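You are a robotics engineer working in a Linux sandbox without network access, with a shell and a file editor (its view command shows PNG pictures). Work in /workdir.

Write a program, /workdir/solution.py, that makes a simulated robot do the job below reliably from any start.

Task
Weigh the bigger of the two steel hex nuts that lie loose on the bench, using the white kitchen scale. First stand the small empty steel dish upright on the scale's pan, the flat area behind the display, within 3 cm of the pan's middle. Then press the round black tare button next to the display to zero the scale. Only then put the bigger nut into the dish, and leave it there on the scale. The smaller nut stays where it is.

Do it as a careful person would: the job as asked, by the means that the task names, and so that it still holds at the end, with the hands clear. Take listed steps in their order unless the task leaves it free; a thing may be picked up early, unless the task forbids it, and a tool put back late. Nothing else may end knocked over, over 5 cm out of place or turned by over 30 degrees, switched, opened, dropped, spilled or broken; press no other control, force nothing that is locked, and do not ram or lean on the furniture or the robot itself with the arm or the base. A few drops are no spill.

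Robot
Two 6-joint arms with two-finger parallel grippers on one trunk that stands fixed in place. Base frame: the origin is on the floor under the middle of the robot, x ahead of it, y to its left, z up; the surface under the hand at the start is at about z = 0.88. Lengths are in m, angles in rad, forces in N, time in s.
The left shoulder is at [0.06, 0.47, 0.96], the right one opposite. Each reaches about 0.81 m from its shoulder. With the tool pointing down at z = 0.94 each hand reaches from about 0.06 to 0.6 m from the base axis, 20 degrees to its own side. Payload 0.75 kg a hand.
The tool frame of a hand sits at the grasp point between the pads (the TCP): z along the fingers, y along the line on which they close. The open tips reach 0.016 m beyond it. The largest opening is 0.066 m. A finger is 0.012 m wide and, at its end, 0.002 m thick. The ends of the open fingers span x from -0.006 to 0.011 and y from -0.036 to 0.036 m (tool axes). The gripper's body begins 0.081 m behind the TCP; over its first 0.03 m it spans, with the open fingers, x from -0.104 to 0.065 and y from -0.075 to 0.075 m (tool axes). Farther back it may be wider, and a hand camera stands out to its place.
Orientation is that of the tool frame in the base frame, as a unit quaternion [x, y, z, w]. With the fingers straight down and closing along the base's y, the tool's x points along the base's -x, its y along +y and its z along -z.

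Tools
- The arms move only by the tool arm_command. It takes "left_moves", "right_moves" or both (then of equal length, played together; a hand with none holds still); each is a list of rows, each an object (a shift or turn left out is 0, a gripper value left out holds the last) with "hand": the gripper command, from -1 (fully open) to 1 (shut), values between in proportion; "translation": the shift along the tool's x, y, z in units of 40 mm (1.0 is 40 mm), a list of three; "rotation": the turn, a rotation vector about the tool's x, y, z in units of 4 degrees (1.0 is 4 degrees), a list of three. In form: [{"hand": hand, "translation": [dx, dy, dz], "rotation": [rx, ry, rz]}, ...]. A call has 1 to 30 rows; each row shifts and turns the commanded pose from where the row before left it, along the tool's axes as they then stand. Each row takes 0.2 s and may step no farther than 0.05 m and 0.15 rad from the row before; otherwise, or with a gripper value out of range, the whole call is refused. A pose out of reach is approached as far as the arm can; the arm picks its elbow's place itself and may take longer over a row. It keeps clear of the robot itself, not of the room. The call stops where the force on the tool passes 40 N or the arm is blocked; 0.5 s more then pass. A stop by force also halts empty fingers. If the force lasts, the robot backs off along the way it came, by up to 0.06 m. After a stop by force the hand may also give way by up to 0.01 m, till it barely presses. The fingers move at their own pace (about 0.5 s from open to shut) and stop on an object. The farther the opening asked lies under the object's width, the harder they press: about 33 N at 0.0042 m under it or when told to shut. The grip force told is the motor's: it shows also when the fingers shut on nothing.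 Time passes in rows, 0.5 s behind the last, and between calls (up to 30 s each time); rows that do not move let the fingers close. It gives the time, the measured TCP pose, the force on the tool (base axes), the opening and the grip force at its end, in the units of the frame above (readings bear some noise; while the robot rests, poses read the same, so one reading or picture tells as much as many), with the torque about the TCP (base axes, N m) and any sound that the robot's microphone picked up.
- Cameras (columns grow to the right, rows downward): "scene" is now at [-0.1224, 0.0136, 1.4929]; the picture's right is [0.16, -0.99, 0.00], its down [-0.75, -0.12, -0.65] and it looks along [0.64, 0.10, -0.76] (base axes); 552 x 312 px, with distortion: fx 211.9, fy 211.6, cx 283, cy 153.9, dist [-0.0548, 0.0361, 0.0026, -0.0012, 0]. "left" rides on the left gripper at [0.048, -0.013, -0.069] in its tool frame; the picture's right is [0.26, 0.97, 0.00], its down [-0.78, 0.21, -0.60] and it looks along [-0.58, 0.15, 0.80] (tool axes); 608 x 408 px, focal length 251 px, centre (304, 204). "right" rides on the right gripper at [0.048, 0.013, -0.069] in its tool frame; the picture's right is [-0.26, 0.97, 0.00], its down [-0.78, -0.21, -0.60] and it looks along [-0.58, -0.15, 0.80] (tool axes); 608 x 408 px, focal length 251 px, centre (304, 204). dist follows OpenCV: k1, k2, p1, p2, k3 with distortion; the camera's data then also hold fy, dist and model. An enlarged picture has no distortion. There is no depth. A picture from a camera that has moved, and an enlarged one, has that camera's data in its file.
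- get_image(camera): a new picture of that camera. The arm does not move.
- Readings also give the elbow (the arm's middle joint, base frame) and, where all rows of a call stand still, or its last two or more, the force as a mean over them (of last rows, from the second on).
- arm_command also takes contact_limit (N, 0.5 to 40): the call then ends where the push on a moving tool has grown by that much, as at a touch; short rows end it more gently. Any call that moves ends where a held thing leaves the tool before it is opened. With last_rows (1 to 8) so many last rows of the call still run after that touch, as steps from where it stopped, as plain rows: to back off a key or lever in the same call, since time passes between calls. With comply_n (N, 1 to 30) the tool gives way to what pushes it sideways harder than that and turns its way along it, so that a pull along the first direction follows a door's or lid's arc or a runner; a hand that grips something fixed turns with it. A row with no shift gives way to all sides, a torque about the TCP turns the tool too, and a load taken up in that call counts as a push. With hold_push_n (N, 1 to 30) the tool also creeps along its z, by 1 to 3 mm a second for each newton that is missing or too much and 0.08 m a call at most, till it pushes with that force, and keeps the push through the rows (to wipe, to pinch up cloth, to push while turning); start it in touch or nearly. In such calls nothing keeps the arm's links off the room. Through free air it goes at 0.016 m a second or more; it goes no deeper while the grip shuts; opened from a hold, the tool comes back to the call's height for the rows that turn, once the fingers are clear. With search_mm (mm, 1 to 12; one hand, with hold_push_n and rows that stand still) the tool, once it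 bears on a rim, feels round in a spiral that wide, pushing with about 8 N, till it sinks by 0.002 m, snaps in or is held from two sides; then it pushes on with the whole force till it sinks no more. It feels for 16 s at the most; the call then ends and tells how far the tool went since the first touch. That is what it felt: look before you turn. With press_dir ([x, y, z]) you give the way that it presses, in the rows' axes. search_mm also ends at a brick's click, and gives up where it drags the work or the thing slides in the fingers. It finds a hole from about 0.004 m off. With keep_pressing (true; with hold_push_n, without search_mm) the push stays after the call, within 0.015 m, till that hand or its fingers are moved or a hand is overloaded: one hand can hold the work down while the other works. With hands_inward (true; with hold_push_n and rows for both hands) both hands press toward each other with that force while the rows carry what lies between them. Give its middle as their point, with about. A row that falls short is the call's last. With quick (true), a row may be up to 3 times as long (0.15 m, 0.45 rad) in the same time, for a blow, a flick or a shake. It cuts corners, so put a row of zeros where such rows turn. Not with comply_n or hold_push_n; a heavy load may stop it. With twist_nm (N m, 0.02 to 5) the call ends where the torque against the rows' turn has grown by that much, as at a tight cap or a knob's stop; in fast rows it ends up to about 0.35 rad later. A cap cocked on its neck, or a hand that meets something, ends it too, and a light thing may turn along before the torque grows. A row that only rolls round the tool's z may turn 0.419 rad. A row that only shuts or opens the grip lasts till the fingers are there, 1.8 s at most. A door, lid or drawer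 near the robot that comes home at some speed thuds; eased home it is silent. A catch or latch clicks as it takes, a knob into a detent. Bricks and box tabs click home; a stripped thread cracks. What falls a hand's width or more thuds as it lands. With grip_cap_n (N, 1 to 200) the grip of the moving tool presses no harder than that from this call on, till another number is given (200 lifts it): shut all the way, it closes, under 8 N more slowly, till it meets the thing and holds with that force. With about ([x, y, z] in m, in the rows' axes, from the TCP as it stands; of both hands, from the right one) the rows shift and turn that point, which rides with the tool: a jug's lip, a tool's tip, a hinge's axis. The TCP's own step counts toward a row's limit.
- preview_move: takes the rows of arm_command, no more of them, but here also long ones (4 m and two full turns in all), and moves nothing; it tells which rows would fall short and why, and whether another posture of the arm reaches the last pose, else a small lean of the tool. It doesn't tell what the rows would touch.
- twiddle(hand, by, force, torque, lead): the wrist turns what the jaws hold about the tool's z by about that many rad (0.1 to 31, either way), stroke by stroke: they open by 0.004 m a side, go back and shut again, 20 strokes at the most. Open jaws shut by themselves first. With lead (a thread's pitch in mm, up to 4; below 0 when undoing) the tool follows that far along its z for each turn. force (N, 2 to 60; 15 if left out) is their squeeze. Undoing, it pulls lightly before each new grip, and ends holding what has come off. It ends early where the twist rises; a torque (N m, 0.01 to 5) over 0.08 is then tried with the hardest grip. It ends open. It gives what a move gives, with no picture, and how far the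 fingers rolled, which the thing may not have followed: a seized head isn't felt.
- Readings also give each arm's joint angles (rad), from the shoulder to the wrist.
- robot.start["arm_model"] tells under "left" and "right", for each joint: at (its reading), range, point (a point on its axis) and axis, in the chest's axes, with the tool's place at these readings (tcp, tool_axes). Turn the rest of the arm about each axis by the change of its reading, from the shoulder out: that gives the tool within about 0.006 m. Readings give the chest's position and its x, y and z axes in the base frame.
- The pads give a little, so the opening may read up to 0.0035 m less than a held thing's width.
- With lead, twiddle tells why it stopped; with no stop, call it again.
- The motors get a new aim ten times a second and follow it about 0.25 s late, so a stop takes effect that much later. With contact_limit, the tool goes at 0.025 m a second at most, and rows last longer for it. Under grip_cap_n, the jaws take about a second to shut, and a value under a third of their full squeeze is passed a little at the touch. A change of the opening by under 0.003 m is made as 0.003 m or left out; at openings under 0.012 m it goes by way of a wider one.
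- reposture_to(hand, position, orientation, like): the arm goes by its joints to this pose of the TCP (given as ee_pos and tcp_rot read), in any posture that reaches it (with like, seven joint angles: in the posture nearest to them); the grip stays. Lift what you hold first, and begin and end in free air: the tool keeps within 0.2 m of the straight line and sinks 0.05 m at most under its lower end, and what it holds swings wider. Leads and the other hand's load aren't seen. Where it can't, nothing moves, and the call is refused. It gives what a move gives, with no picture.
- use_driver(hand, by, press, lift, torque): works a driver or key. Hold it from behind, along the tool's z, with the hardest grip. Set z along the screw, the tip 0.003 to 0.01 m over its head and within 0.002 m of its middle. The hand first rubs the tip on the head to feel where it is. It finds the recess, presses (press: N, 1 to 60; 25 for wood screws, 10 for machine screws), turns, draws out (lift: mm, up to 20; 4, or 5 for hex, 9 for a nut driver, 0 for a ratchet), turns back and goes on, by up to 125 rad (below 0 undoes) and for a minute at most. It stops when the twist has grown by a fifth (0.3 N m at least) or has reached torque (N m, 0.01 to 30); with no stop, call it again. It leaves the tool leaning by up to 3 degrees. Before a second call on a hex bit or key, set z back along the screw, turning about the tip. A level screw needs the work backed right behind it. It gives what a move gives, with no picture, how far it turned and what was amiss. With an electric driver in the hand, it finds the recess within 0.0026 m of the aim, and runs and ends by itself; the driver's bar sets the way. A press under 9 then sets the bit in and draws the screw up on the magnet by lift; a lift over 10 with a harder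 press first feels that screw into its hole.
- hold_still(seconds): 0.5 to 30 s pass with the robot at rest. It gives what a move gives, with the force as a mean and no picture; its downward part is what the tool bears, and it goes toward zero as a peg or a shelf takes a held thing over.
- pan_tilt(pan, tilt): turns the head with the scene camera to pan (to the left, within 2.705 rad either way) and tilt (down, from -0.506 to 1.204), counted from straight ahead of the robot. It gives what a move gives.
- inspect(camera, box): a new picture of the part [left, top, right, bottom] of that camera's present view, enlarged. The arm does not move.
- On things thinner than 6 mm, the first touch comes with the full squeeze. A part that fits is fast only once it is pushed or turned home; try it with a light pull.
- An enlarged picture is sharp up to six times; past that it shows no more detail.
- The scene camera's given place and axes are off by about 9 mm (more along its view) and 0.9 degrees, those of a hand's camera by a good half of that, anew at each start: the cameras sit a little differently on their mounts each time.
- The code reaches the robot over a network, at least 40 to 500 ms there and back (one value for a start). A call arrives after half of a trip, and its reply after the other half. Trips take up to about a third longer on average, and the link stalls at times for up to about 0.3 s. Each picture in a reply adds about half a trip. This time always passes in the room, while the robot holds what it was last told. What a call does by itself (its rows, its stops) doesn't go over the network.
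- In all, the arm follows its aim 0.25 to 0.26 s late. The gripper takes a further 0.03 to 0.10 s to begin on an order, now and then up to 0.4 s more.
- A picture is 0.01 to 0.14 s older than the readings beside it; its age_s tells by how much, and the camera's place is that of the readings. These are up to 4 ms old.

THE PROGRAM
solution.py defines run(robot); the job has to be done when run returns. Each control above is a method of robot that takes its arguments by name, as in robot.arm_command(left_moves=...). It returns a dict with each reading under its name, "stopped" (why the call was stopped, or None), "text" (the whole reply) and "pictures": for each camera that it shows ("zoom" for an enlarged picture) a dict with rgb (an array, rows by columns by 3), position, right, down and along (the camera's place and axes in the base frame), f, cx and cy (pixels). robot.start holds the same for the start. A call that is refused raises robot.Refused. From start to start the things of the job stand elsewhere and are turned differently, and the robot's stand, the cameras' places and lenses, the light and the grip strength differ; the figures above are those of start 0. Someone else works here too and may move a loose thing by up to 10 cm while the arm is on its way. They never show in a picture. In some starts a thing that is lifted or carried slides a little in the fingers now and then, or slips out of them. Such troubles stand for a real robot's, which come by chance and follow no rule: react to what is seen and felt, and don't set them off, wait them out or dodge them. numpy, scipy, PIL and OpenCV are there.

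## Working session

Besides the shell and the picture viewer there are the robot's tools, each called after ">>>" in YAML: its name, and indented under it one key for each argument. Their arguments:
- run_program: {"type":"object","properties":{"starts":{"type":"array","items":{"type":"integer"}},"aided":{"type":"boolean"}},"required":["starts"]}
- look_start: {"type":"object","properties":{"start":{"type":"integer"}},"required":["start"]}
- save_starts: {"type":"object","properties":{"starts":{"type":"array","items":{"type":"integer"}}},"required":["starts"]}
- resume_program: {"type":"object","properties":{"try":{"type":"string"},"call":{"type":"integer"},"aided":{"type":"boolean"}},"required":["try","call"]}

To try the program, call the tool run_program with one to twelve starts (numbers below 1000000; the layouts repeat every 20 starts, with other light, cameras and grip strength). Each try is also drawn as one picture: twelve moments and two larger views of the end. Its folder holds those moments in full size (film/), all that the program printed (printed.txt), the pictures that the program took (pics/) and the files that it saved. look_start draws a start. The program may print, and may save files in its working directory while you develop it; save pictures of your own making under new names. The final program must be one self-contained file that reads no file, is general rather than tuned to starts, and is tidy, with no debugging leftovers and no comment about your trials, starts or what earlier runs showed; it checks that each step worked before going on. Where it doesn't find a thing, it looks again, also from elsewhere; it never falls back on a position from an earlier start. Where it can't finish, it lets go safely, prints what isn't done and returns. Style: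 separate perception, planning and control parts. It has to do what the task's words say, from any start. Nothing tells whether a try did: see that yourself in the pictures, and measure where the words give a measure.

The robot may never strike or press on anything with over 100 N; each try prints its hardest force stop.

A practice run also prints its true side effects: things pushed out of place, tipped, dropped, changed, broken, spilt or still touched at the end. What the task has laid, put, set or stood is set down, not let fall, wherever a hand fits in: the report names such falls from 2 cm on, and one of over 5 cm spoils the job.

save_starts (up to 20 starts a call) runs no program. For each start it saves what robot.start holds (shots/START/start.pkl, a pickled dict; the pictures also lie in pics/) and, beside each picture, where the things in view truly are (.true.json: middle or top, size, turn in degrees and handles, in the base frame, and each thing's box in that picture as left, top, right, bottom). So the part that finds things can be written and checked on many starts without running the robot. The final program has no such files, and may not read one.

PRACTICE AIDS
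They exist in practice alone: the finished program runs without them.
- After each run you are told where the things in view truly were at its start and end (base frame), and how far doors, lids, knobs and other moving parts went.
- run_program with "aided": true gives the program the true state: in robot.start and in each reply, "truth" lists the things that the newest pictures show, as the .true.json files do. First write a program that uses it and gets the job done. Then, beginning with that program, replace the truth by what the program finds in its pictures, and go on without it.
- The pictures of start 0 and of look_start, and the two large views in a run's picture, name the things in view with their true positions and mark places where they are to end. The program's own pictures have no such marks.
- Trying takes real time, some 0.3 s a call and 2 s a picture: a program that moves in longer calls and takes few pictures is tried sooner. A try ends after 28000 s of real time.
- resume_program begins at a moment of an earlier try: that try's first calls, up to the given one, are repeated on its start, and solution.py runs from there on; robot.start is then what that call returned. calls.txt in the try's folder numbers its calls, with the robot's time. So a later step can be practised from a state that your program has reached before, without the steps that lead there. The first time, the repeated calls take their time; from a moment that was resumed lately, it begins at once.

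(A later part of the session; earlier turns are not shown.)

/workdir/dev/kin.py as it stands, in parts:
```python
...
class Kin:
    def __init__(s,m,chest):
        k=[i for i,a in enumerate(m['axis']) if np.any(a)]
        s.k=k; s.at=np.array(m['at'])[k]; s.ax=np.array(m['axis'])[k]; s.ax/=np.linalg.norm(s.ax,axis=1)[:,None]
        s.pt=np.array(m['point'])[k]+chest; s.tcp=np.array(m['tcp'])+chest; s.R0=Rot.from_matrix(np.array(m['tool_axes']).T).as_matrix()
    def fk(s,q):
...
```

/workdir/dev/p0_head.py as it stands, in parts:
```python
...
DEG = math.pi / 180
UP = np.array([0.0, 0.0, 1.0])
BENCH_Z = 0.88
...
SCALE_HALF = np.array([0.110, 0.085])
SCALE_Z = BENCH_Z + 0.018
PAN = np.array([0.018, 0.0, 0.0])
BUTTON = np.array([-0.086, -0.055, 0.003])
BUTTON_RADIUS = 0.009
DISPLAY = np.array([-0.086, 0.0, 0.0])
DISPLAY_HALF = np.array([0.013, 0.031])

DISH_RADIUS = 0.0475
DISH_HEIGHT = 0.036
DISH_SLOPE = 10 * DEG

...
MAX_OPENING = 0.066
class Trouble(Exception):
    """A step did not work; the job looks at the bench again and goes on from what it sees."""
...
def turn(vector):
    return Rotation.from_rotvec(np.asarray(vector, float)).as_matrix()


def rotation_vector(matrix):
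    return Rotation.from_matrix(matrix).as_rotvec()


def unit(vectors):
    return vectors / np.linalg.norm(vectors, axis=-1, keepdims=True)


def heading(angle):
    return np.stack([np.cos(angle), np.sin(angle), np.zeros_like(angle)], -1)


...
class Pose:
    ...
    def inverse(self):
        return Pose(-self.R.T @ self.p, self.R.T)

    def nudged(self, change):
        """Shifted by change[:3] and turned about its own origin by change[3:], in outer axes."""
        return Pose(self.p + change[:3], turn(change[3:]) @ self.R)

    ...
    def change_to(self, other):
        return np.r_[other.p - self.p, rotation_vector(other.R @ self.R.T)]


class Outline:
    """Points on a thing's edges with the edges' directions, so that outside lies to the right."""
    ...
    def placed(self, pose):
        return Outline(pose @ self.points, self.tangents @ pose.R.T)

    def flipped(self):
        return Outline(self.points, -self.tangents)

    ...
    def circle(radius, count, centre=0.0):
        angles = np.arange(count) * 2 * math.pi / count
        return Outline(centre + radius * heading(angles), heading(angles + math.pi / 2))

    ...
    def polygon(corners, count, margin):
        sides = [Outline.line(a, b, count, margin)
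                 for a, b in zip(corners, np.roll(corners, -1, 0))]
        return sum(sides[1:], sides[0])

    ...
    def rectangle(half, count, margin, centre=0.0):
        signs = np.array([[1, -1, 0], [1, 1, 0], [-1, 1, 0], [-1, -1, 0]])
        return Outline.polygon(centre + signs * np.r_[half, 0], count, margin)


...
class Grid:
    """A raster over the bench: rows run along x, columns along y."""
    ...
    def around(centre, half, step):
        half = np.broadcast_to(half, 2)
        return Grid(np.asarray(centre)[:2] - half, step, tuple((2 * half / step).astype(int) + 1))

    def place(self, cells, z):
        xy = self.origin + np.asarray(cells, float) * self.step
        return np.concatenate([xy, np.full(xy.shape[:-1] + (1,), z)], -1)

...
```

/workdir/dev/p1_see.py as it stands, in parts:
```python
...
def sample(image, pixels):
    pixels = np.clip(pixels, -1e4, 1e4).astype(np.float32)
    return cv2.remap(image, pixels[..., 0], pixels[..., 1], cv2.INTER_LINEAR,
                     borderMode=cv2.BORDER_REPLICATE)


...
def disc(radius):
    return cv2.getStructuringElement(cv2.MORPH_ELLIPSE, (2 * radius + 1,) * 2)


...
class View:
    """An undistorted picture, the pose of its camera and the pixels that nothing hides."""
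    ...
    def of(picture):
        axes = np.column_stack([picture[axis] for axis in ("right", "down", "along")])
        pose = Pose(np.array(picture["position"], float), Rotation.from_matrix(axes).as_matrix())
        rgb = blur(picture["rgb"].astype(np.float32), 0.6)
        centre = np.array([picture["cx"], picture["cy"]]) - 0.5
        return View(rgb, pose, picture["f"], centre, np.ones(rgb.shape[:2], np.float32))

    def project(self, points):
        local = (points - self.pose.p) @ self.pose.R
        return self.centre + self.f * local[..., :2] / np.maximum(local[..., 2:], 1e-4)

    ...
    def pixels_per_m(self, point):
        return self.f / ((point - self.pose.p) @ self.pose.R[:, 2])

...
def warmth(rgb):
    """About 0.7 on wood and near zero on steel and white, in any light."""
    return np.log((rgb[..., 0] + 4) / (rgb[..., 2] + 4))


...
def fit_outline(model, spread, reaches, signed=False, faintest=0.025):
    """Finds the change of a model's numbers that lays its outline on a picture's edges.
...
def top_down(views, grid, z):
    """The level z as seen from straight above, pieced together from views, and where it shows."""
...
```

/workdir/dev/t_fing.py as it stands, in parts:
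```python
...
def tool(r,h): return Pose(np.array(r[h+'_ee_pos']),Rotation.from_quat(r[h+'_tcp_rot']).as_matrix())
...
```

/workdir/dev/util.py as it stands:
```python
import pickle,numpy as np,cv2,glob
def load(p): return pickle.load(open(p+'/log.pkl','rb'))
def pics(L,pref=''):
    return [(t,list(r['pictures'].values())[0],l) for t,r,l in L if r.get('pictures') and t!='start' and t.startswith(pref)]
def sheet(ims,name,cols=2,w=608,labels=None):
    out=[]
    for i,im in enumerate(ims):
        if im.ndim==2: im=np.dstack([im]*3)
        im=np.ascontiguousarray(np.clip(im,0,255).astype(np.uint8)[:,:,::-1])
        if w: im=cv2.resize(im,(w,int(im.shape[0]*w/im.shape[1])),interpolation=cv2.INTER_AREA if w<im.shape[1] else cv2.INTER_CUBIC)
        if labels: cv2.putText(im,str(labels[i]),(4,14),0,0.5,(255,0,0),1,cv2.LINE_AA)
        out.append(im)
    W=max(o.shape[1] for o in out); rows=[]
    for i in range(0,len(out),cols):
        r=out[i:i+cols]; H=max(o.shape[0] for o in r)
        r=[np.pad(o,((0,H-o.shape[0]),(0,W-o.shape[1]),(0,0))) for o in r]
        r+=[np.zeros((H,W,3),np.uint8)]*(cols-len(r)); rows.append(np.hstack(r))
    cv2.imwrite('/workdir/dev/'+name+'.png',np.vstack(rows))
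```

View /workdir/dev/a.png

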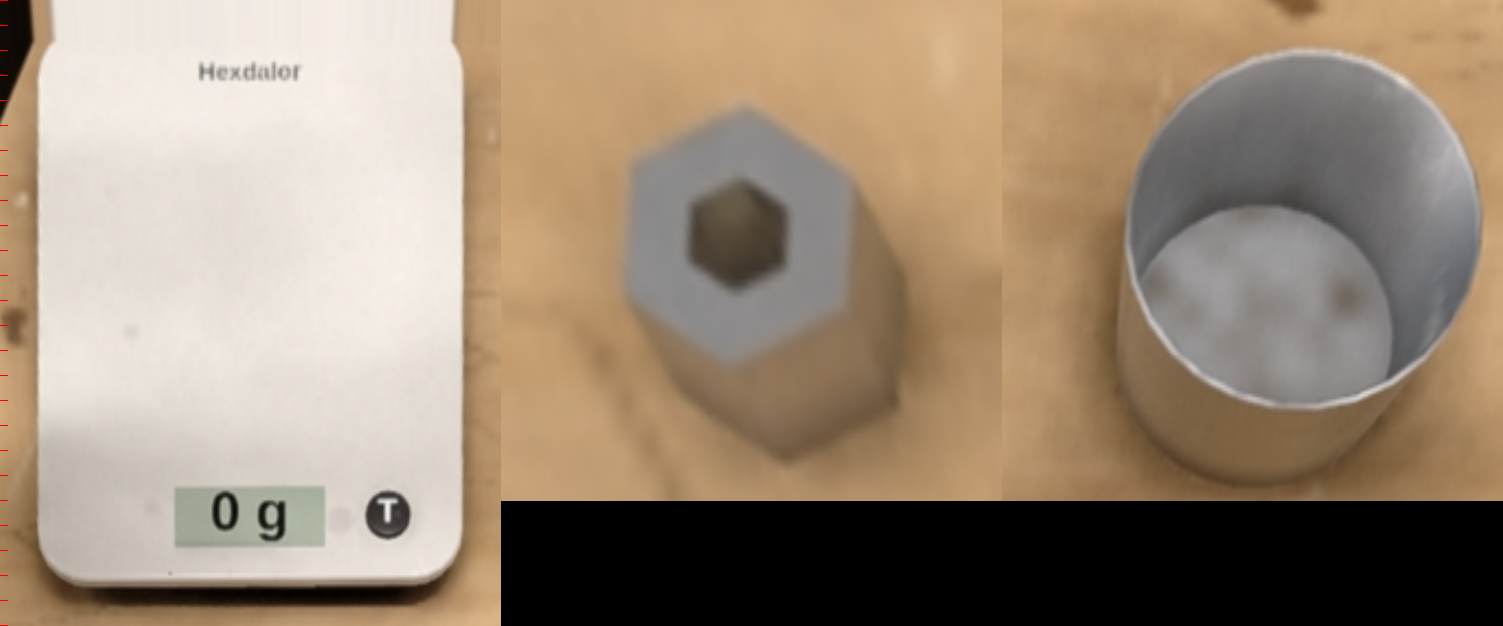

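```bash
cd /workdir/dev; cat > p2_things.py <<'E'


# ------------------------------------------------------------------------------------ the things

def upright(position, yaw=0.0):
    return Pose(np.array(position, float), turn(UP * yaw))


def edge_field(image, shown):
    """Edge directions as doubled angles, each with a length that saturates at 1."""
    level = np.log(image + 10)
    along_x, along_y = (cv2.Sobel(level, cv2.CV_32F, *order, scale=1 / 8) for order in ((0, 1), (1, 0)))
    xx, yy, xy = ((a * b).mean(2) for a, b in
                  ((along_x, along_x), (along_y, along_y), (along_x, along_y)))
    weight = cv2.erode(shown.astype(np.float32), disc(2)) / (xx + yy + 0.02 ** 2)
    return (xx - yy) * weight, 2 * xy * weight


def outline_scores(field, grid, outline):
    """How well the outline lies on the field's edges, for each place of its middle."""
    cells = np.rint(outline.points[:, :2] / grid.step).astype(int)
    size = np.abs(cells).max()
    across = 2 * np.arctan2(outline.tangents[:, 1], outline.tangents[:, 0]) + math.pi
    score = 0
    for part, weights in zip(field, (np.cos(across), np.sin(across))):
        kernel = np.zeros((2 * size + 1,) * 2, np.float32)
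        np.add.at(kernel, tuple((cells + size).T), weights / len(outline))
        score = score + cv2.filter2D(part, -1, kernel, borderType=cv2.BORDER_CONSTANT)
    return score


def peaks(score, spacing, least, count):
    cells = np.argwhere((score == cv2.dilate(score, disc(spacing))) & (score > least))
    return cells[np.argsort(-score[tuple(cells.T)])][:count]


def steely(view, points):
    """Whether the view shows bare steel at most of these points."""
    colours, shown = view.colours(points[None])
    return shown.any() and np.median(warmth(colours[shown])) < 0.33


def scale_outline(scale, eye):
    """The scale's edges, display and button as seen from eye, with white on the inside."""
    edges = Outline.rectangle(SCALE_HALF, 24, 0.13)
    facing = np.sum(np.cross(edges.tangents, UP) * (scale.inverse() @ eye - edges.points), 1) > 0
    edges.points[facing, 2] -= SCALE_PLATE
    panel = (Outline.rectangle(DISPLAY_HALF, 6, 0.15, DISPLAY)
             + Outline.circle(BUTTON_RADIUS, 12, BUTTON * [1, 1, 0.6]))
    return (edges + panel.flipped()).placed(scale)


def fit_scale(view, scale, reach):
    """The scale's pose refined on a view, or None if it is not within reach (m) of there."""
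    def moved(change):
        return upright(scale.p + [change[0], change[1], 0], yaw_of(scale) + change[2])

    pixels = reach * view.pixels_per_m(scale.p)
    fit = fit_outline(lambda c: (view, scale_outline(moved(c), view.pose.p)),
                      [reach, reach, 10 * reach], (pixels, pixels / 2, 5, 4), signed=True)
    return moved(fit.change) if fit.shown > 0.3 and fit.support > 0.6 else None


def yaw_of(pose):
    return math.atan2(pose.R[1, 0], pose.R[0, 0])


def find_scale(views, area):
    """A rough pose of the white slab of the scale's size, or None."""
    grid = replace(area, step=2 * area.step, shape=tuple(n // 2 for n in area.shape))
    image, shown = top_down(views, grid, SCALE_Z)
    white = shown & (warmth(image) < 0.3) & (image[..., 2] > 1.15 * np.median(image[shown][:, 2]))
    white = cv2.morphologyEx(white.astype(np.uint8), cv2.MORPH_OPEN, disc(5))
    contours = cv2.findContours(white, cv2.RETR_EXTERNAL, cv2.CHAIN_APPROX_NONE)[0]
    for contour in sorted(contours, key=cv2.contourArea, reverse=True):
        corners = grid.place(cv2.boxPoints(cv2.minAreaRect(contour))[:, ::-1], SCALE_Z)
        short, long = sorted((corners[1] - corners[0], corners[2] - corners[1]), key=np.linalg.norm)
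        if np.abs(np.linalg.norm([long, short], axis=1) - 2 * SCALE_HALF).max() > 0.03:
            continue
        poses = [upright(corners.mean(0), math.atan2(*way[1::-1])) for way in (long, -long)]
        darkest = [sample(image[..., 2], ((pose @ (Grid.around(BUTTON, 0.015, 0.002).points(0)))[..., 1::-1]
                                          - grid.origin[::-1]) / grid.step).min() for pose in poses]
        return poses[int(np.argmin(darkest))]
    return None


def mount_from_scale(view, scale):
    """How the view's camera truly sits on its mount, given that the scale lies level, or None."""
    def model(change):
        moved = upright(scale.p + [change[6], change[7], 0], yaw_of(scale) + change[8])
        return (replace(view, pose=view.pose @ Pose(change[:3], turn(change[3:6]))),
                scale_outline(moved, view.pose.p))

    fit = fit_outline(model, [0.005, 0.005, 0.009] + [0.7 * DEG] * 3 + [0.05, 0.05, 0.1],
                      (8, 4, 3, 2, 2), signed=True)
    return Pose(fit.change[:3], turn(fit.change[3:6])) if fit.support > 0.7 else None


def read_display(view, scale):
    """True if the display shows zero, False if it shows another weight, None if it can't be read."""
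    grid = Grid.around(DISPLAY, DISPLAY_HALF - 0.0008, 0.00025)
    colours, shown = view.colours(scale @ grid.points(0))
    if not shown.all():
        return None
    level = colours[::-1, ::-1, 1]
    ink = (level < 0.55 * np.median(level)).astype(np.uint8)
    _, labels, stats, _ = cv2.connectedComponentsWithStats(ink)
    glyphs = sorted((k for k in range(1, len(stats)) if stats[k, cv2.CC_STAT_AREA] > 60),
                    key=lambda k: stats[k, cv2.CC_STAT_LEFT])
    if len(glyphs) < 2:
        return None
    left, top, width, height, _ = stats[glyphs[0]]
    digit = labels[top:top + height, left:left + width] == glyphs[0]
    hollow = not digit[height // 4:3 * height // 4, width // 2].any()
    closed = digit[height // 2, :width // 2].any() and digit[height // 2, width // 2:].any()
    return bool(len(glyphs) == 2 and width < height and hollow and closed)


RIM = Outline.circle(DISH_RADIUS, 72)


def fit_dish(view, rim, spread, reach):
    """The pose of the dish's rim refined on a view, or None; spread is for its place and lean."""
    pixels = max(reach * view.pixels_per_m(rim.p), 4)
    fit = fit_outline(lambda c: (view, RIM.placed(rim.nudged(np.r_[c, 0]))), spread,
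                      (pixels, max(pixels / 2, 4), 4, 3))
    rim = rim.nudged(np.r_[fit.change, 0])
    inside = rim @ Outline.circle(0.8 * DISH_RADIUS, 24).points
    good = fit.shown > 0.2 and fit.support > 0.7 and steely(view, inside)
    return rim if good else None


def dish_candidates(views, area, base):
    """Places where the views show a ring of the rim's size, for a dish that stands on base."""
    grid = replace(area, step=0.002, shape=tuple(int(n * area.step / 0.002) for n in area.shape))
    field = edge_field(*top_down(views, grid, base + DISH_HEIGHT))
    score = outline_scores(field, grid, RIM)
    return [(score[tuple(cell)], upright(grid.place(cell, base + DISH_HEIGHT)))
            for cell in peaks(score, 10, 0.22, 3)]


@dataclass
class Nut:
    """The pose of the top face, its x across two flats, and the width across the flats."""
    top: Pose
    width: float

    @property
    def height(self):
        return self.width * NUT_HEIGHT

    def outline(self):
        corners = heading((np.arange(6) - 0.5) * 60 * DEG) * self.width / math.sqrt(3)
        return (Outline.polygon(corners, 7, 0.16)
                + Outline.polygon(corners * NUT_BORE, 3, 0.25).flipped()).placed(self.top)


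def fit_nut(view, nut, spread, reach):
    """The nut refined on a view, or None; spread is for its x, y, z and width."""
    def changed(change):
        return Nut(nut.top.nudged(np.r_[change[:3], 0, 0, change[4]]), nut.width + change[3])

    pixels = max(reach * view.pixels_per_m(nut.top.p), 3)
    fit = fit_outline(lambda c: (view, changed(c).outline()), list(spread) + [10 * DEG],
                      (pixels, max(pixels / 2, 3), 3, 2))
    nut = changed(fit.change)
    face = nut.top @ Outline.circle(0.38 * nut.width, 18).points
    good = fit.shown > 0.5 and fit.support > 0.7 and steely(view, face)
    return nut if good else None


def nut_candidates(views, area, base, width):
    """Places where the views show a hexagon of that width with its bore, for a nut on base."""
    z = base + width * NUT_HEIGHT
    field = edge_field(*top_down(views, area, z))
    yaws = np.arange(6) * 10 * DEG
    scores = np.array([outline_scores(field, area, Nut(upright([0, 0, 0], yaw), width).outline())
                       for yaw in yaws])
    best = scores.max(0)
    return [(best[row, col], Nut(upright(area.place((row, col), z), yaws[scores[:, row, col].argmax()]), width))
            for row, col in peaks(best, int(0.008 / area.step), 0.25, 4)]
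E
python3 - <<'E'
s=open('/workdir/dev/p0_head.py').read()
s=s.replace("PAN = np","SCALE_PLATE = 0.004\nPAN = np").replace("BUTTON_RADIUS = 0.009","BUTTON_RADIUS = 0.0088").replace("DISPLAY = np.array([-0.086, 0.0, 0.0])","DISPLAY = np.array([-0.0845, 0.0, 0.0])").replace("[0.013, 0.031]","[0.012, 0.030]")
s=s.replace("DISH_RADIUS = 0.0475","DISH_RADIUS = 0.048").replace("DISH_SLOPE = 10 * DEG","DISH_SLOPE = 13 * DEG\n\n# Hex nuts: widths across the flats, and height and bore as shares of the width.\nBIG_NUT, SMALL_NUT = 0.026, 0.0165\nNUT_HEIGHT, NUT_BORE = 0.5, 0.45")
open('/workdir/dev/p0_head.py','w').write(s)
E
cat > p4_ctrl.py <<'E'


# ===================================================================================== control

class Link:
    """The robot's controls, and its latest readings."""

    def __init__(self, robot):
        self.robot = robot
        self.readings = dict(robot.start)

    def call(self, control, **arguments):
        try:
            reply = getattr(self.robot, control)(**arguments)
        except self.robot.Refused as refusal:
            raise Trouble(f"the robot refused {control}: {refusal}") from refusal
        self.readings.update(reply)
        return reply

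    def picture(self, camera, box=None):
        if box is None:
            return self.call("get_image", camera=camera)["pictures"][camera]
        return self.call("inspect", camera=camera, box=[int(round(v)) for v in box])["pictures"]["zoom"]


class Arm:
    """One arm, moved in the bench's true frame, with its joints' friction made up for."""
    FRICTION = np.array([0.22, 0.62, 0.5, 0.15, 0.3, 0.25]) * DEG
    ROW_SHIFT, ROW_TURN, MOST_ROWS = 0.04, 4 * DEG, 30

    def __init__(self, link, side):
        self.link, self.side = link, side
        self.chain = Chain(link.readings["arm_model"][side], link.readings["chest position"])
        self.error = np.zeros(6)
        self.commanded = self.read_pose
        self.slack = np.zeros(6)

    def reading(self, name):
        return self.link.readings[f"{self.side}_{name}"]

    @property
    def read_pose(self):
        return Pose(np.array(self.reading("ee_pos"), float),
                    Rotation.from_quat(self.reading("tcp_rot")).as_matrix())

    @property
    def pose(self):
        return self.read_pose.nudged(self.error)

    @property
    def joints(self):
        return np.array(self.reading("joint angles"))[self.chain.used]

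    @property
    def opening(self):
        return self.reading("width")

    def correct(self, true_pose):
        self.error = self.read_pose.change_to(true_pose)

    def as_read(self, true_pose):
        return true_pose.nudged(-self.error)

    def _commands(self, targets, step):
        """Commanded poses, a row apart, that take the arm straight from target to target."""
        here = self.read_pose
        joints = self.chain.solve(here, self.joints)
        lag = self.chain.solve(self.commanded, joints) - joints - self.FRICTION * self.slack
        slack, commands = self.slack, []
        for target in map(self.as_read, targets):
            change = here.change_to(target)
            count = math.ceil(max(np.linalg.norm(change[:3]) / step,
                                  np.linalg.norm(change[3:]) / (3.3 * step), 1))
            for share in np.arange(1, count + 1) / count:
                following = self.chain.solve(here.nudged(change * share), joints)
                slack = np.clip(slack + (following - joints) / (0.08 * DEG), -1, 1)
                joints = following
                commands.append((self.chain.forward(joints + lag + self.FRICTION * slack)[0], slack))
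            here = target
        return commands

    def _play(self, commands, opening=None, **options):
        """Sends commanded poses as rows; returns why the robot stopped, or None."""
        for first in range(0, len(commands), self.MOST_ROWS):
            batch, rows, before = commands[first:first + self.MOST_ROWS], [], self.commanded
            for pose, _ in batch:
                step = before.inverse() @ pose
                rows.append({"translation": (step.p / self.ROW_SHIFT).round(5).tolist(),
                             "rotation": (rotation_vector(step.R) / self.ROW_TURN).round(5).tolist()})
                before = pose
            if opening is not None:
                rows[0]["hand"] = float(np.clip(1 - 2 * opening / MAX_OPENING, -1, 1))
            reply = self.link.call("arm_command", **{f"{self.side}_moves": rows}, **options)
            short = [key for key in reply if "out of reach" in key]
            if reply["stopped"] or short:
                self.commanded, self.slack = self.read_pose, np.zeros(6)
                return reply["stopped"] or short[0]
            self.commanded, self.slack = batch[-1]
        return None

    def move(self, *targets, step=0.022, opening=None):
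        commands = self._commands(targets, step)
        stopped = self._play(commands + commands[-1:], opening)
        if stopped:
            raise Trouble(f"the {self.side} arm was stopped ({stopped})")

    def settle(self, target, within=0.001, tries=3):
        """Corrects what a move left over."""
        for _ in range(tries):
            if np.linalg.norm(self.pose.p - target.p) > within:
                self.move(target)

    def grip(self, opening):
        self._play([(self.commanded, self.slack)] * 3, opening)

    def feel(self, target, force):
        """Creeps towards target; True if it met something that pushed back with that force."""
        return self._play(self._commands([target], 0.0015), contact_limit=force) is not None
E
cat > p3_plan.py <<'E'


# ==================================================================================== planning

class Chain:
    """An arm's kinematics, from the model that the robot gives."""

    def __init__(self, model, chest):
        self.used = [k for k, axis in enumerate(model["axis"]) if np.any(axis)]
        self.rest, self.axes, points, self.limits = (
            np.array(model[key], float)[self.used] for key in ("at", "axis", "point", "range"))
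        self.axes, self.points = unit(self.axes), points + chest
        self.tool = Pose(np.add(model["tcp"], chest),
                         Rotation.from_matrix(np.transpose(model["tool_axes"])).as_matrix())
        self.shoulder, elbow, wrist = self.points[[1, 2, 4]]
        self.span = np.linalg.norm(elbow - self.shoulder) + np.linalg.norm(wrist - elbow)
        self.wrist = self.tool.inverse() @ wrist

    def forward(self, joints):
        """The tool's pose and its Jacobian."""
        frame, axes, points = Pose(np.zeros(3), np.eye(3)), [], []
        for axis, point, R in zip(self.axes, self.points, turn(self.axes * (joints - self.rest)[:, None])):
            axes.append(frame.R @ axis)
            points.append(frame @ point)
            frame = frame @ Pose(point - R @ point, R)
        pose = frame @ self.tool
        return pose, np.hstack([np.cross(axes, pose.p - points), axes]).T

    def solve(self, pose, joints):
        """The joint angles near these that bring the tool as close to the pose as can be."""
        for _ in range(40):
            reached, jacobian = self.forward(joints)
            miss = reached.change_to(pose)
            if np.abs(miss).max() < 1e-5:
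                break
            step = np.linalg.solve(jacobian.T @ jacobian + 1e-4 * np.eye(6), jacobian.T @ miss)
            joints = joints + step / max(1, np.abs(step).max() / 0.4)
        return joints

    def stretch(self, pose):
        """The wrist's distance from the shoulder, as a share of the most that the arm gives."""
        return np.linalg.norm(pose @ self.wrist - self.shoulder) / self.span

    def bearing(self, point):
        return math.atan2(*(point - self.shoulder)[1::-1])


def tool_axes(yaw, pitch=0.0):
    """Fingers down and closing across the heading yaw, their tips swung forward by pitch."""
    return turn(UP * yaw) @ turn([0, -pitch, 0]) @ np.diag([-1.0, 1.0, -1.0])


def holding(local_point, point, axes):
    """The tool's pose with these axes that has its local_point at point."""
    return Pose(point - axes @ local_point, axes)
E
cat > wrap.py <<'E'

# ---- development wrapper
import pickle as _pickle, time as _time
class _Rec:
    def __init__(s,r): s._r=r; s.start=r.start; s.Refused=r.Refused; s.log=[('start',r.start,r.start)]; s.last=r.start; s.tag=''
    def __getattr__(s,n):
        f=getattr(s._r,n)
        def g(**k):
            r=f(**k)
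            if 'left_ee_pos' in r: s.last=r
            q={a:b for a,b in r.items() if a not in('text',)}; q['args']=k; q['call']=n
            s.log.append((s.tag or n,q,{a:b for a,b in s.last.items() if a not in('text','pictures','truth','arm_model')})); return r
        return g
_run=run
def run(robot):
    r=_Rec(robot); np.set_printoptions(suppress=True,precision=4,linewidth=200)
    try: _run(r)
    finally:
        for _,q,_l in r.log:
            for p in q.get('pictures',{}).values():
                if isinstance(p['rgb'],np.ndarray) and q is not robot.start: p['rgb']=cv2.imencode('.png',p['rgb'])[1].tobytes()
        _pickle.dump(r.log,open('log.pkl','wb'))
E
python3 - <<'E'
s=open('/workdir/dev/util.py').read()
s=s.replace("def load(p): return pickle.load(open(p+'/log.pkl','rb'))","""def load(p):
    L=pickle.load(open(p+'/log.pkl','rb'))
    for _,q,_l in L:
        for c in q.get('pictures',{}).values():
            if isinstance(c['rgb'],bytes): c['rgb']=cv2.imdecode(np.frombuffer(c['rgb'],np.uint8),1)
    return L
def truth(s):
    import json
    T={}
    for c in ['scene','left','right']:
        for t in json.load(open(f'/workdir/shots/{s%20}/pics/000_{c}.true.json'))['things']: T.setdefault(t['name'],t)
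    sc=T['kitchen scale']['centre']; T.setdefault('m-ten hex nut',{'centre':[sc[0]+.02,sc[1]+.25,.884],'yaw':-90})
    return T""")
open('/workdir/dev/util.py','w').write(s)
E
cat > probe3.py <<'E'

def boxfor(v,pts):
    px=v.project(np.array(pts)); return np.r_[px.min(0),px.max(0)]
def run(robot):
    L=Link(robot); arms={h:Arm(L,h) for h in('left','right')}
    L.call('pan_tilt',pan=0.0,tilt=0.9)
    for h,sg in(('left',1),('right',-1)):
        T=Pose(np.array([.33,.25*sg,1.17]),tool_axes(0)); arms[h].move(T); print('park',T.change_to(arms[h].pose)*1000)
    robot.tag='scene'; v=View.of(L.picture('scene')); tiles=[]
    for y in(.25,-.25):
        robot.tag='tile'; tiles.append(View.of(L.picture('scene',boxfor(v,[[x,y+d,.88] for x in(.2,.62) for d in(-.24,.24)]))))
    area=Grid.around([.39,0],[.22,.55],.001)
    sc=find_scale(tiles,area)
    robot.tag='scale'; L.picture('scene',boxfor(v,[sc@np.array([a,b,0]) for a in(-.135,.135) for b in(-.1,.1)]))
    robot.tag='dish'
    for s,d in dish_candidates(tiles,area,BENCH_Z)[:1]: L.picture('scene',boxfor(v,[d.p+[a,b,0] for a in(-.09,.09) for b in(-.09,.09)]))
    robot.tag='nut'
    for s,d in nut_candidates(tiles,area,BENCH_Z,BIG_NUT)[:1]: L.picture('scene',boxfor(v,[d.top.p+[a,b,0] for a in(-.09,.09) for b in(-.09,.09)]))
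E
cat p0_head.py p1_see.py p2_things.py p3_plan.py p4_ctrl.py probe3.py wrap.py > ../solution.py
cat > t_det0.py <<'E'
from util import *
exec(''.join(open(f).read() for f in['p0_head.py','p1_see.py','p2_things.py']))
np.set_printoptions(suppress=True,linewidth=200,precision=3)
import time
for run in('003_start0','003_start7'):
    P=pics(load('../runs/'+run))
    views=[View.of(p[1]) for p in P if p[0].startswith('map')][:2]
    area=Grid.around([.39,0],[.22,.55],.001); t=time.time()
    print(find_scale(views,area),time.time()-t)
    print([(s,d.p) for s,d in dish_candidates(views,area,BENCH_Z)],time.time()-t)
    for w in(BIG_NUT,SMALL_NUT): print([(s,d.top.p) for s,d in nut_candidates(views,area,BENCH_Z,w)],time.time()-t)
E
python3 t_det0.py
```

```text
Pose(p=array([0.412, 0.004, 0.898]), R=array([[1., 0., 0.],
       [0., 1., 0.],
       [0., 0., 1.]])) 0.039986610412597656
[(np.float32(0.90305924), array([ 0.432, -0.234,  0.916])), (np.float32(0.58222497), array([ 0.4  , -0.222,  0.916])), (np.float32(0.4323699), array([0.306, 0.312, 0.916]))] 0.08481240272521973
[(np.float32(0.8873265), array([0.458, 0.301, 0.893])), (np.float32(0.4341247), array([ 0.327, -0.057,  0.893])), (np.float32(0.43251723), array([ 0.329, -0.003,  0.893])), (np.float32(0.41082817), array([0.423, 0.259, 0.893]))] 0.4107694625854492
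[(np.float32(0.83684695), array([0.431, 0.261, 0.888])), (np.float32(0.6260276), array([ 0.331, -0.053,  0.888])), (np.float32(0.6111053), array([0.463, 0.304, 0.888])), (np.float32(0.53434896), array([0.333, 0.014, 0.888]))] 0.6863195896148682
Pose(p=array([0.42 , 0.058, 0.898]), R=array([[1., 0., 0.],
       [0., 1., 0.],
       [0., 0., 1.]])) 0.024991750717163086
[(np.float32(0.8337263), array([ 0.358, -0.248,  0.916])), (np.float32(0.60402656), array([ 0.332, -0.236,  0.916])), (np.float32(0.55956244), array([ 0.346, -0.53 ,  0.916]))] 0.061923980712890625
[(np.float32(0.86816686), array([0.379, 0.215, 0.893])), (np.float32(0.41874284), array([0.337, 0.049, 0.893])), (np.float32(0.40816152), array([ 0.254, -0.25 ,  0.893])), (np.float32(0.4026679), array([ 0.334, -0.003,  0.893]))] 0.3581879138946533
[(np.float32(0.8428644), array([0.439, 0.316, 0.888])), (np.float32(0.614788), array([0.339, 0.001, 0.888])), (np.float32(0.5549606), array([0.383, 0.217, 0.888])), (np.float32(0.53872025), array([0.34 , 0.068, 0.888]))] 0.6457529067993164
```

>>> run_program:
  starts: [3,4,5,6,8,9,10,11,12,15,17,19]

```text
start 3: the program crashed; ended at 8 s after 6 calls; force stops 0; side effects: none; picture: runs/008_start3/film.png
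truly, at the start (base frame, m): grit dish middle [0.365, -0.18, 0.898], turned 73.0 degrees; kitchen scale pan top [0.358, 0.06, 0.898], turned -90.0 degrees; kitchen scale tare button middle [0.254, 0.005, 0.899], slid to -0.0 (shut 0.0, open 0.002); m-sixteen hex nut middle [0.377, 0.182, 0.886], turned -129.0 degrees; kitchen scale middle [0.34, 0.06, 0.889], turned -90.0 degrees; right wire nail middle [0.51, 0.155, 0.926], slid to 0.0 (shut 0.0, open 0.016); m-ten hex nut middle [0.36, 0.31, 0.884], turned -90.0 degrees; left wire nail middle [0.51, 0.225, 0.926], slid to 0.0 (shut 0.0, open 0.016); nailed rail middle [0.51, 0.19, 0.897], turned -90.0 degrees; plywood feeder base middle [0.52, -0.21, 0.886], turned -87.0 degrees; mesh vent frame middle [0.545, -0.01, 0.889], turned -92.0 degrees; beech peg middle [0.59, 0.19, 0.926], slid to 0.0 (shut 0.0, open 0.014); pegged joint middle [0.59, 0.19, 0.9], turned -90.0 degrees; screwed cleat middle [0.51, 0.36, 0.897], turned -90.0 degrees; beech makers plaque middle [0.51, -0.37, 0.887], turned -93.0 degrees
truly, at the end (base frame, m): grit dish middle [0.365, -0.18, 0.898], turned 73.0 degrees; kitchen scale pan top [0.358, 0.06, 0.898], turned -90.0 degrees; kitchen scale tare button middle [0.254, 0.005, 0.899], slid to -0.0 (shut 0.0, open 0.002); m-sixteen hex nut middle [0.377, 0.182, 0.886], turned -129.0 degrees; m-ten hex nut middle [0.36, 0.31, 0.884], turned -90.0 degrees; left wire nail middle [0.51, 0.225, 0.926], slid to 0.0 (shut 0.0, open 0.016); right wire nail middle [0.51, 0.155, 0.926], slid to 0.0 (shut 0.0, open 0.016); nailed rail middle [0.51, 0.19, 0.897], turned -90.0 degrees; kitchen scale middle [0.34, 0.06, 0.889], turned -90.0 degrees; plywood feeder base middle [0.52, -0.21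, 0.886], turned -87.0 degrees; screwed cleat middle [0.51, 0.36, 0.897], turned -90.0 degrees; beech makers plaque middle [0.51, -0.37, 0.887], turned -93.0 degrees; beech peg middle [0.59, 0.19, 0.926], slid to 0.0 (shut 0.0, open 0.014); pegged joint middle [0.59, 0.19, 0.9], turned -90.0 degrees; old batten middle [0.585, 0.36, 0.897], turned -90.0 degrees; glue gun switch middle [0.654, -0.26, 0.921], turned to -0.0 degrees (shut 0.0, open 60.0)
truly, parts that move: kitchen scale tare button slides from 0 (shut) to 2 (open) mm: -0 at the start, -0 to -0 on the way, -0 at the end; right wire nail slides from 0 (shut) to 16 (open) mm: 0 at the start, 0 to 0 on the way, 0 at the end; left wire nail slides from 0 (shut) to 16 (open) mm: 0 at the start, 0 to 0 on the way, 0 at the end; beech peg slides from 0 (shut) to 14 (open) mm: 0 at the start, 0 to 0 on the way, 0 at the end; glue gun switch turns from 0 (shut) to 60 (open) degrees: -0 at the start, -0 to -0 on the way, -0 at the end; right wood screw slides from 0 (shut) to 18 (open) mm: -0 at the start, -0 to -0 on the way, -0 at the end; left wood screw slides from 0 (shut) to 18 (open) mm: -0 at the start, -0 to -0 on the way, -0 at the end
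park [ 1.7     1.     -2.5     5.9999 11.9998 -2.    ]
park [ 2.1 -0.5 -2.3 -4.   6.   0. ]
Traceback (most recent call last):
  File "solution.py", line 807, in run
    try: _run(r)
         ~~~~^^^
  File "solution.py", line 786, in run
    robot.tag='scale'; L.picture('scene',boxfor(v,[sc@np.array([a,b,0]) for a in(-.135,.135) for b in(-.1,.1)]))
                                                   ~~^~~~~~~~~~~~~~~~~~
ValueError: matmul: Input operand 0 does not have enough dimensions (has 0, gufunc core with signature (n?,k),(k,m?)->(n?,m?) requires 1)

start 4: the program ran to its end; ended at 10 s after 9 calls; force stops 0; side effects: none; picture: runs/008_start4/film.png
truly, at the start (base frame, m): grit dish middle [0.422, -0.095, 0.898], turned 168.0 degrees; kitchen scale pan top [0.408, 0.11, 0.898], turned -90.0 degrees; kitchen scale tare button middle [0.304, 0.055, 0.899], slid to -0.0 (shut 0.0, open 0.002); m-sixteen hex nut middle [0.367, 0.34, 0.886], turned -62.0 degrees; kitchen scale middle [0.39, 0.11, 0.889], turned -90.0 degrees; m-ten hex nut middle [0.41, 0.36, 0.884], turned -90.0 degrees; right wire nail middle [0.56, 0.205, 0.926], slid to 0.0 (shut 0.0, open 0.016); left wire nail middle [0.56, 0.275, 0.926], slid to 0.0 (shut 0.0, open 0.016); nailed rail middle [0.56, 0.24, 0.897], turned -90.0 degrees; right wood screw middle [0.56, 0.37, 0.925], slid to -0.0 (shut 0.0, open 0.018); plywood feeder base middle [0.57, -0.16, 0.886], turned -87.0 degrees; beech peg middle [0.64, 0.24, 0.926], slid to 0.0 (shut 0.0, open 0.014); mesh vent frame middle [0.595, 0.04, 0.889], turned -92.0 degrees; pegged joint middle [0.64, 0.24, 0.9], turned -90.0 degrees; screwed cleat middle [0.56, 0.41, 0.897], turned -90.0 degrees; beech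 makers plaque middle [0.56, -0.32, 0.887], turned -93.0 degrees
truly, at the end (base frame, m): grit dish middle [0.422, -0.095, 0.898], turned 168.0 degrees; kitchen scale pan top [0.408, 0.11, 0.898], turned -90.0 degrees; kitchen scale tare button middle [0.304, 0.055, 0.899], slid to -0.0 (shut 0.0, open 0.002); m-sixteen hex nut middle [0.367, 0.34, 0.886], turned -62.0 degrees; m-ten hex nut middle [0.41, 0.36, 0.884], turned -90.0 degrees; kitchen scale middle [0.39, 0.11, 0.889], turned -90.0 degrees; left wire nail middle [0.56, 0.275, 0.926], slid to 0.0 (shut 0.0, open 0.016); right wire nail middle [0.56, 0.205, 0.926], slid to 0.0 (shut 0.0, open 0.016); right wood screw middle [0.56, 0.37, 0.925], slid to -0.0 (shut 0.0, open 0.018); nailed rail middle [0.56, 0.24, 0.897], turned -90.0 degrees; beech makers plaque middle [0.56, -0.32, 0.887], turned -93.0 degrees; plywood feeder base middle [0.57, -0.16, 0.886], turned -87.0 degrees; screwed cleat middle [0.56, 0.41, 0.897], turned -90.0 degrees; beech peg middle [0.64, 0.24, 0.926], slid to 0.0 (shut 0.0, open 0.014); pegged joint middle [0.64, 0.24, 0.9], turned -90.0 degrees; rough ramp board middle [0.38, -0.57, 0.889], turned 0.0 degrees
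truly, parts that move: kitchen scale tare button slides from 0 (shut) to 2 (open) mm: -0 at the start, -0 to -0 on the way, -0 at the end; right wire nail slides from 0 (shut) to 16 (open) mm: 0 at the start, 0 to 0 on the way, 0 at the end; left wire nail slides from 0 (shut) to 16 (open) mm: 0 at the start, 0 to 0 on the way, 0 at the end; right wood screw slides from 0 (shut) to 18 (open) mm: -0 at the start, -0 to -0 on the way, -0 at the end; beech peg slides from 0 (shut) to 14 (open) mm: 0 at the start, 0 to 0 on the way, 0 at the end; left wood screw slides from 0 (shut) to 18 (open) mm: -0 at the start, -0 to -0 on the way, -0 at the end
park [ 2.4     0.     -3.6     6.      7.9999  0.    ]
park [ 1.     -0.8    -2.5    -4.      9.9999  0.    ]

start 5: the program crashed; ended at 7 s after 6 calls; force stops 0; side effects: none; picture: runs/008_start5/film.png
truly, at the start (base frame, m): grit dish middle [0.469, -0.171, 0.898], turned -82.0 degrees; kitchen scale pan top [0.458, 0.01, 0.898], turned -90.0 degrees; kitchen scale tare button middle [0.354, -0.045, 0.899], slid to -0.0 (shut 0.0, open 0.002); m-sixteen hex nut middle [0.347, 0.179, 0.886], turned 176.0 degrees; kitchen scale middle [0.44, 0.01, 0.889], turned -90.0 degrees; m-ten hex nut middle [0.46, 0.26, 0.884], turned -90.0 degrees; nailed rail middle [0.61, 0.14, 0.897], turned -90.0 degrees; plywood feeder base middle [0.62, -0.26, 0.886], turned -87.0 degrees; right wood screw middle [0.61, 0.27, 0.925], slid to -0.0 (shut 0.0, open 0.018); mesh vent frame middle [0.645, -0.06, 0.889], turned -92.0 degrees
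truly, at the end (base frame, m): grit dish middle [0.469, -0.171, 0.898], turned -82.0 degrees; kitchen scale pan top [0.458, 0.01, 0.898], turned -90.0 degrees; kitchen scale tare button middle [0.354, -0.045, 0.899], slid to -0.0 (shut 0.0, open 0.002); m-sixteen hex nut middle [0.347, 0.179, 0.886], turned 176.0 degrees; m-ten hex nut middle [0.46, 0.26, 0.884], turned -90.0 degrees; right wood screw middle [0.61, 0.27, 0.925], slid to -0.0 (shut 0.0, open 0.018); kitchen scale middle [0.44, 0.01, 0.889], turned -90.0 degrees; screwed cleat middle [0.61, 0.31, 0.897], turned -90.0 degrees; plywood feeder base middle [0.62, -0.26, 0.886], turned -87.0 degrees; nailed rail middle [0.61, 0.14, 0.897], turned -90.0 degrees; beech makers plaque middle [0.61, -0.42, 0.887], turned -93.0 degrees; beech peg middle [0.69, 0.14, 0.926], slid to 0.0 (shut 0.0, open 0.014)
truly, parts that move: kitchen scale tare button slides from 0 (shut) to 2 (open) mm: -0 at the start, -0 to -0 on the way, -0 at the end; right wood screw slides from 0 (shut) to 18 (open) mm: -0 at the start, -0 to -0 on the way, -0 at the end; beech peg slides from 0 (shut) to 14 (open) mm: 0 at the start, 0 to 0 on the way, 0 at the end
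park [ 0.8     1.     -2.5     3.9999 11.9998  0.    ]
park [ 2.1    -0.3    -3.5    -7.9999  7.9999  0.    ]
Traceback (most recent call last):
  File "solution.py", line 807, in run
    try: _run(r)
         ~~~~^^^
  File "solution.py", line 786, in run
    robot.tag='scale'; L.picture('scene',boxfor(v,[sc@np.array([a,b,0]) for a in(-.135,.135) for b in(-.1,.1)]))
                                                   ~~^~~~~~~~~~~~~~~~~~
ValueError: matmul: Input operand 0 does not have enough dimensions (has 0, gufunc core with signature (n?,k),(k,m?)->(n?,m?) requires 1)

start 6: the program crashed; ended at 7 s after 6 calls; force stops 0; side effects: none; picture: runs/008_start6/film.png
truly, at the start (base frame, m): grit dish middle [0.299, -0.137, 0.898], turned 58.0 degrees; kitchen scale pan top [0.408, 0.06, 0.898], turned -90.0 degrees; kitchen scale tare button middle [0.304, 0.005, 0.899], slid to -0.0 (shut 0.0, open 0.002); m-sixteen hex nut middle [0.271, 0.251, 0.886], turned -160.0 degrees; kitchen scale middle [0.39, 0.06, 0.889], turned -90.0 degrees; right wire nail middle [0.56, 0.155, 0.926], slid to 0.0 (shut 0.0, open 0.016); nailed rail middle [0.56, 0.19, 0.897], turned -90.0 degrees; plywood feeder base middle [0.57, -0.21, 0.886], turned -87.0 degrees; mesh vent frame middle [0.595, -0.01, 0.889], turned -92.0 degrees; right wood screw middle [0.56, 0.32, 0.925], slid to -0.0 (shut 0.0, open 0.018); beech peg middle [0.64, 0.19, 0.926], slid to 0.0 (shut 0.0, open 0.014); pegged joint middle [0.64, 0.19, 0.9], turned -90.0 degrees; screwed cleat middle [0.56, 0.36, 0.897], turned -90.0 degrees
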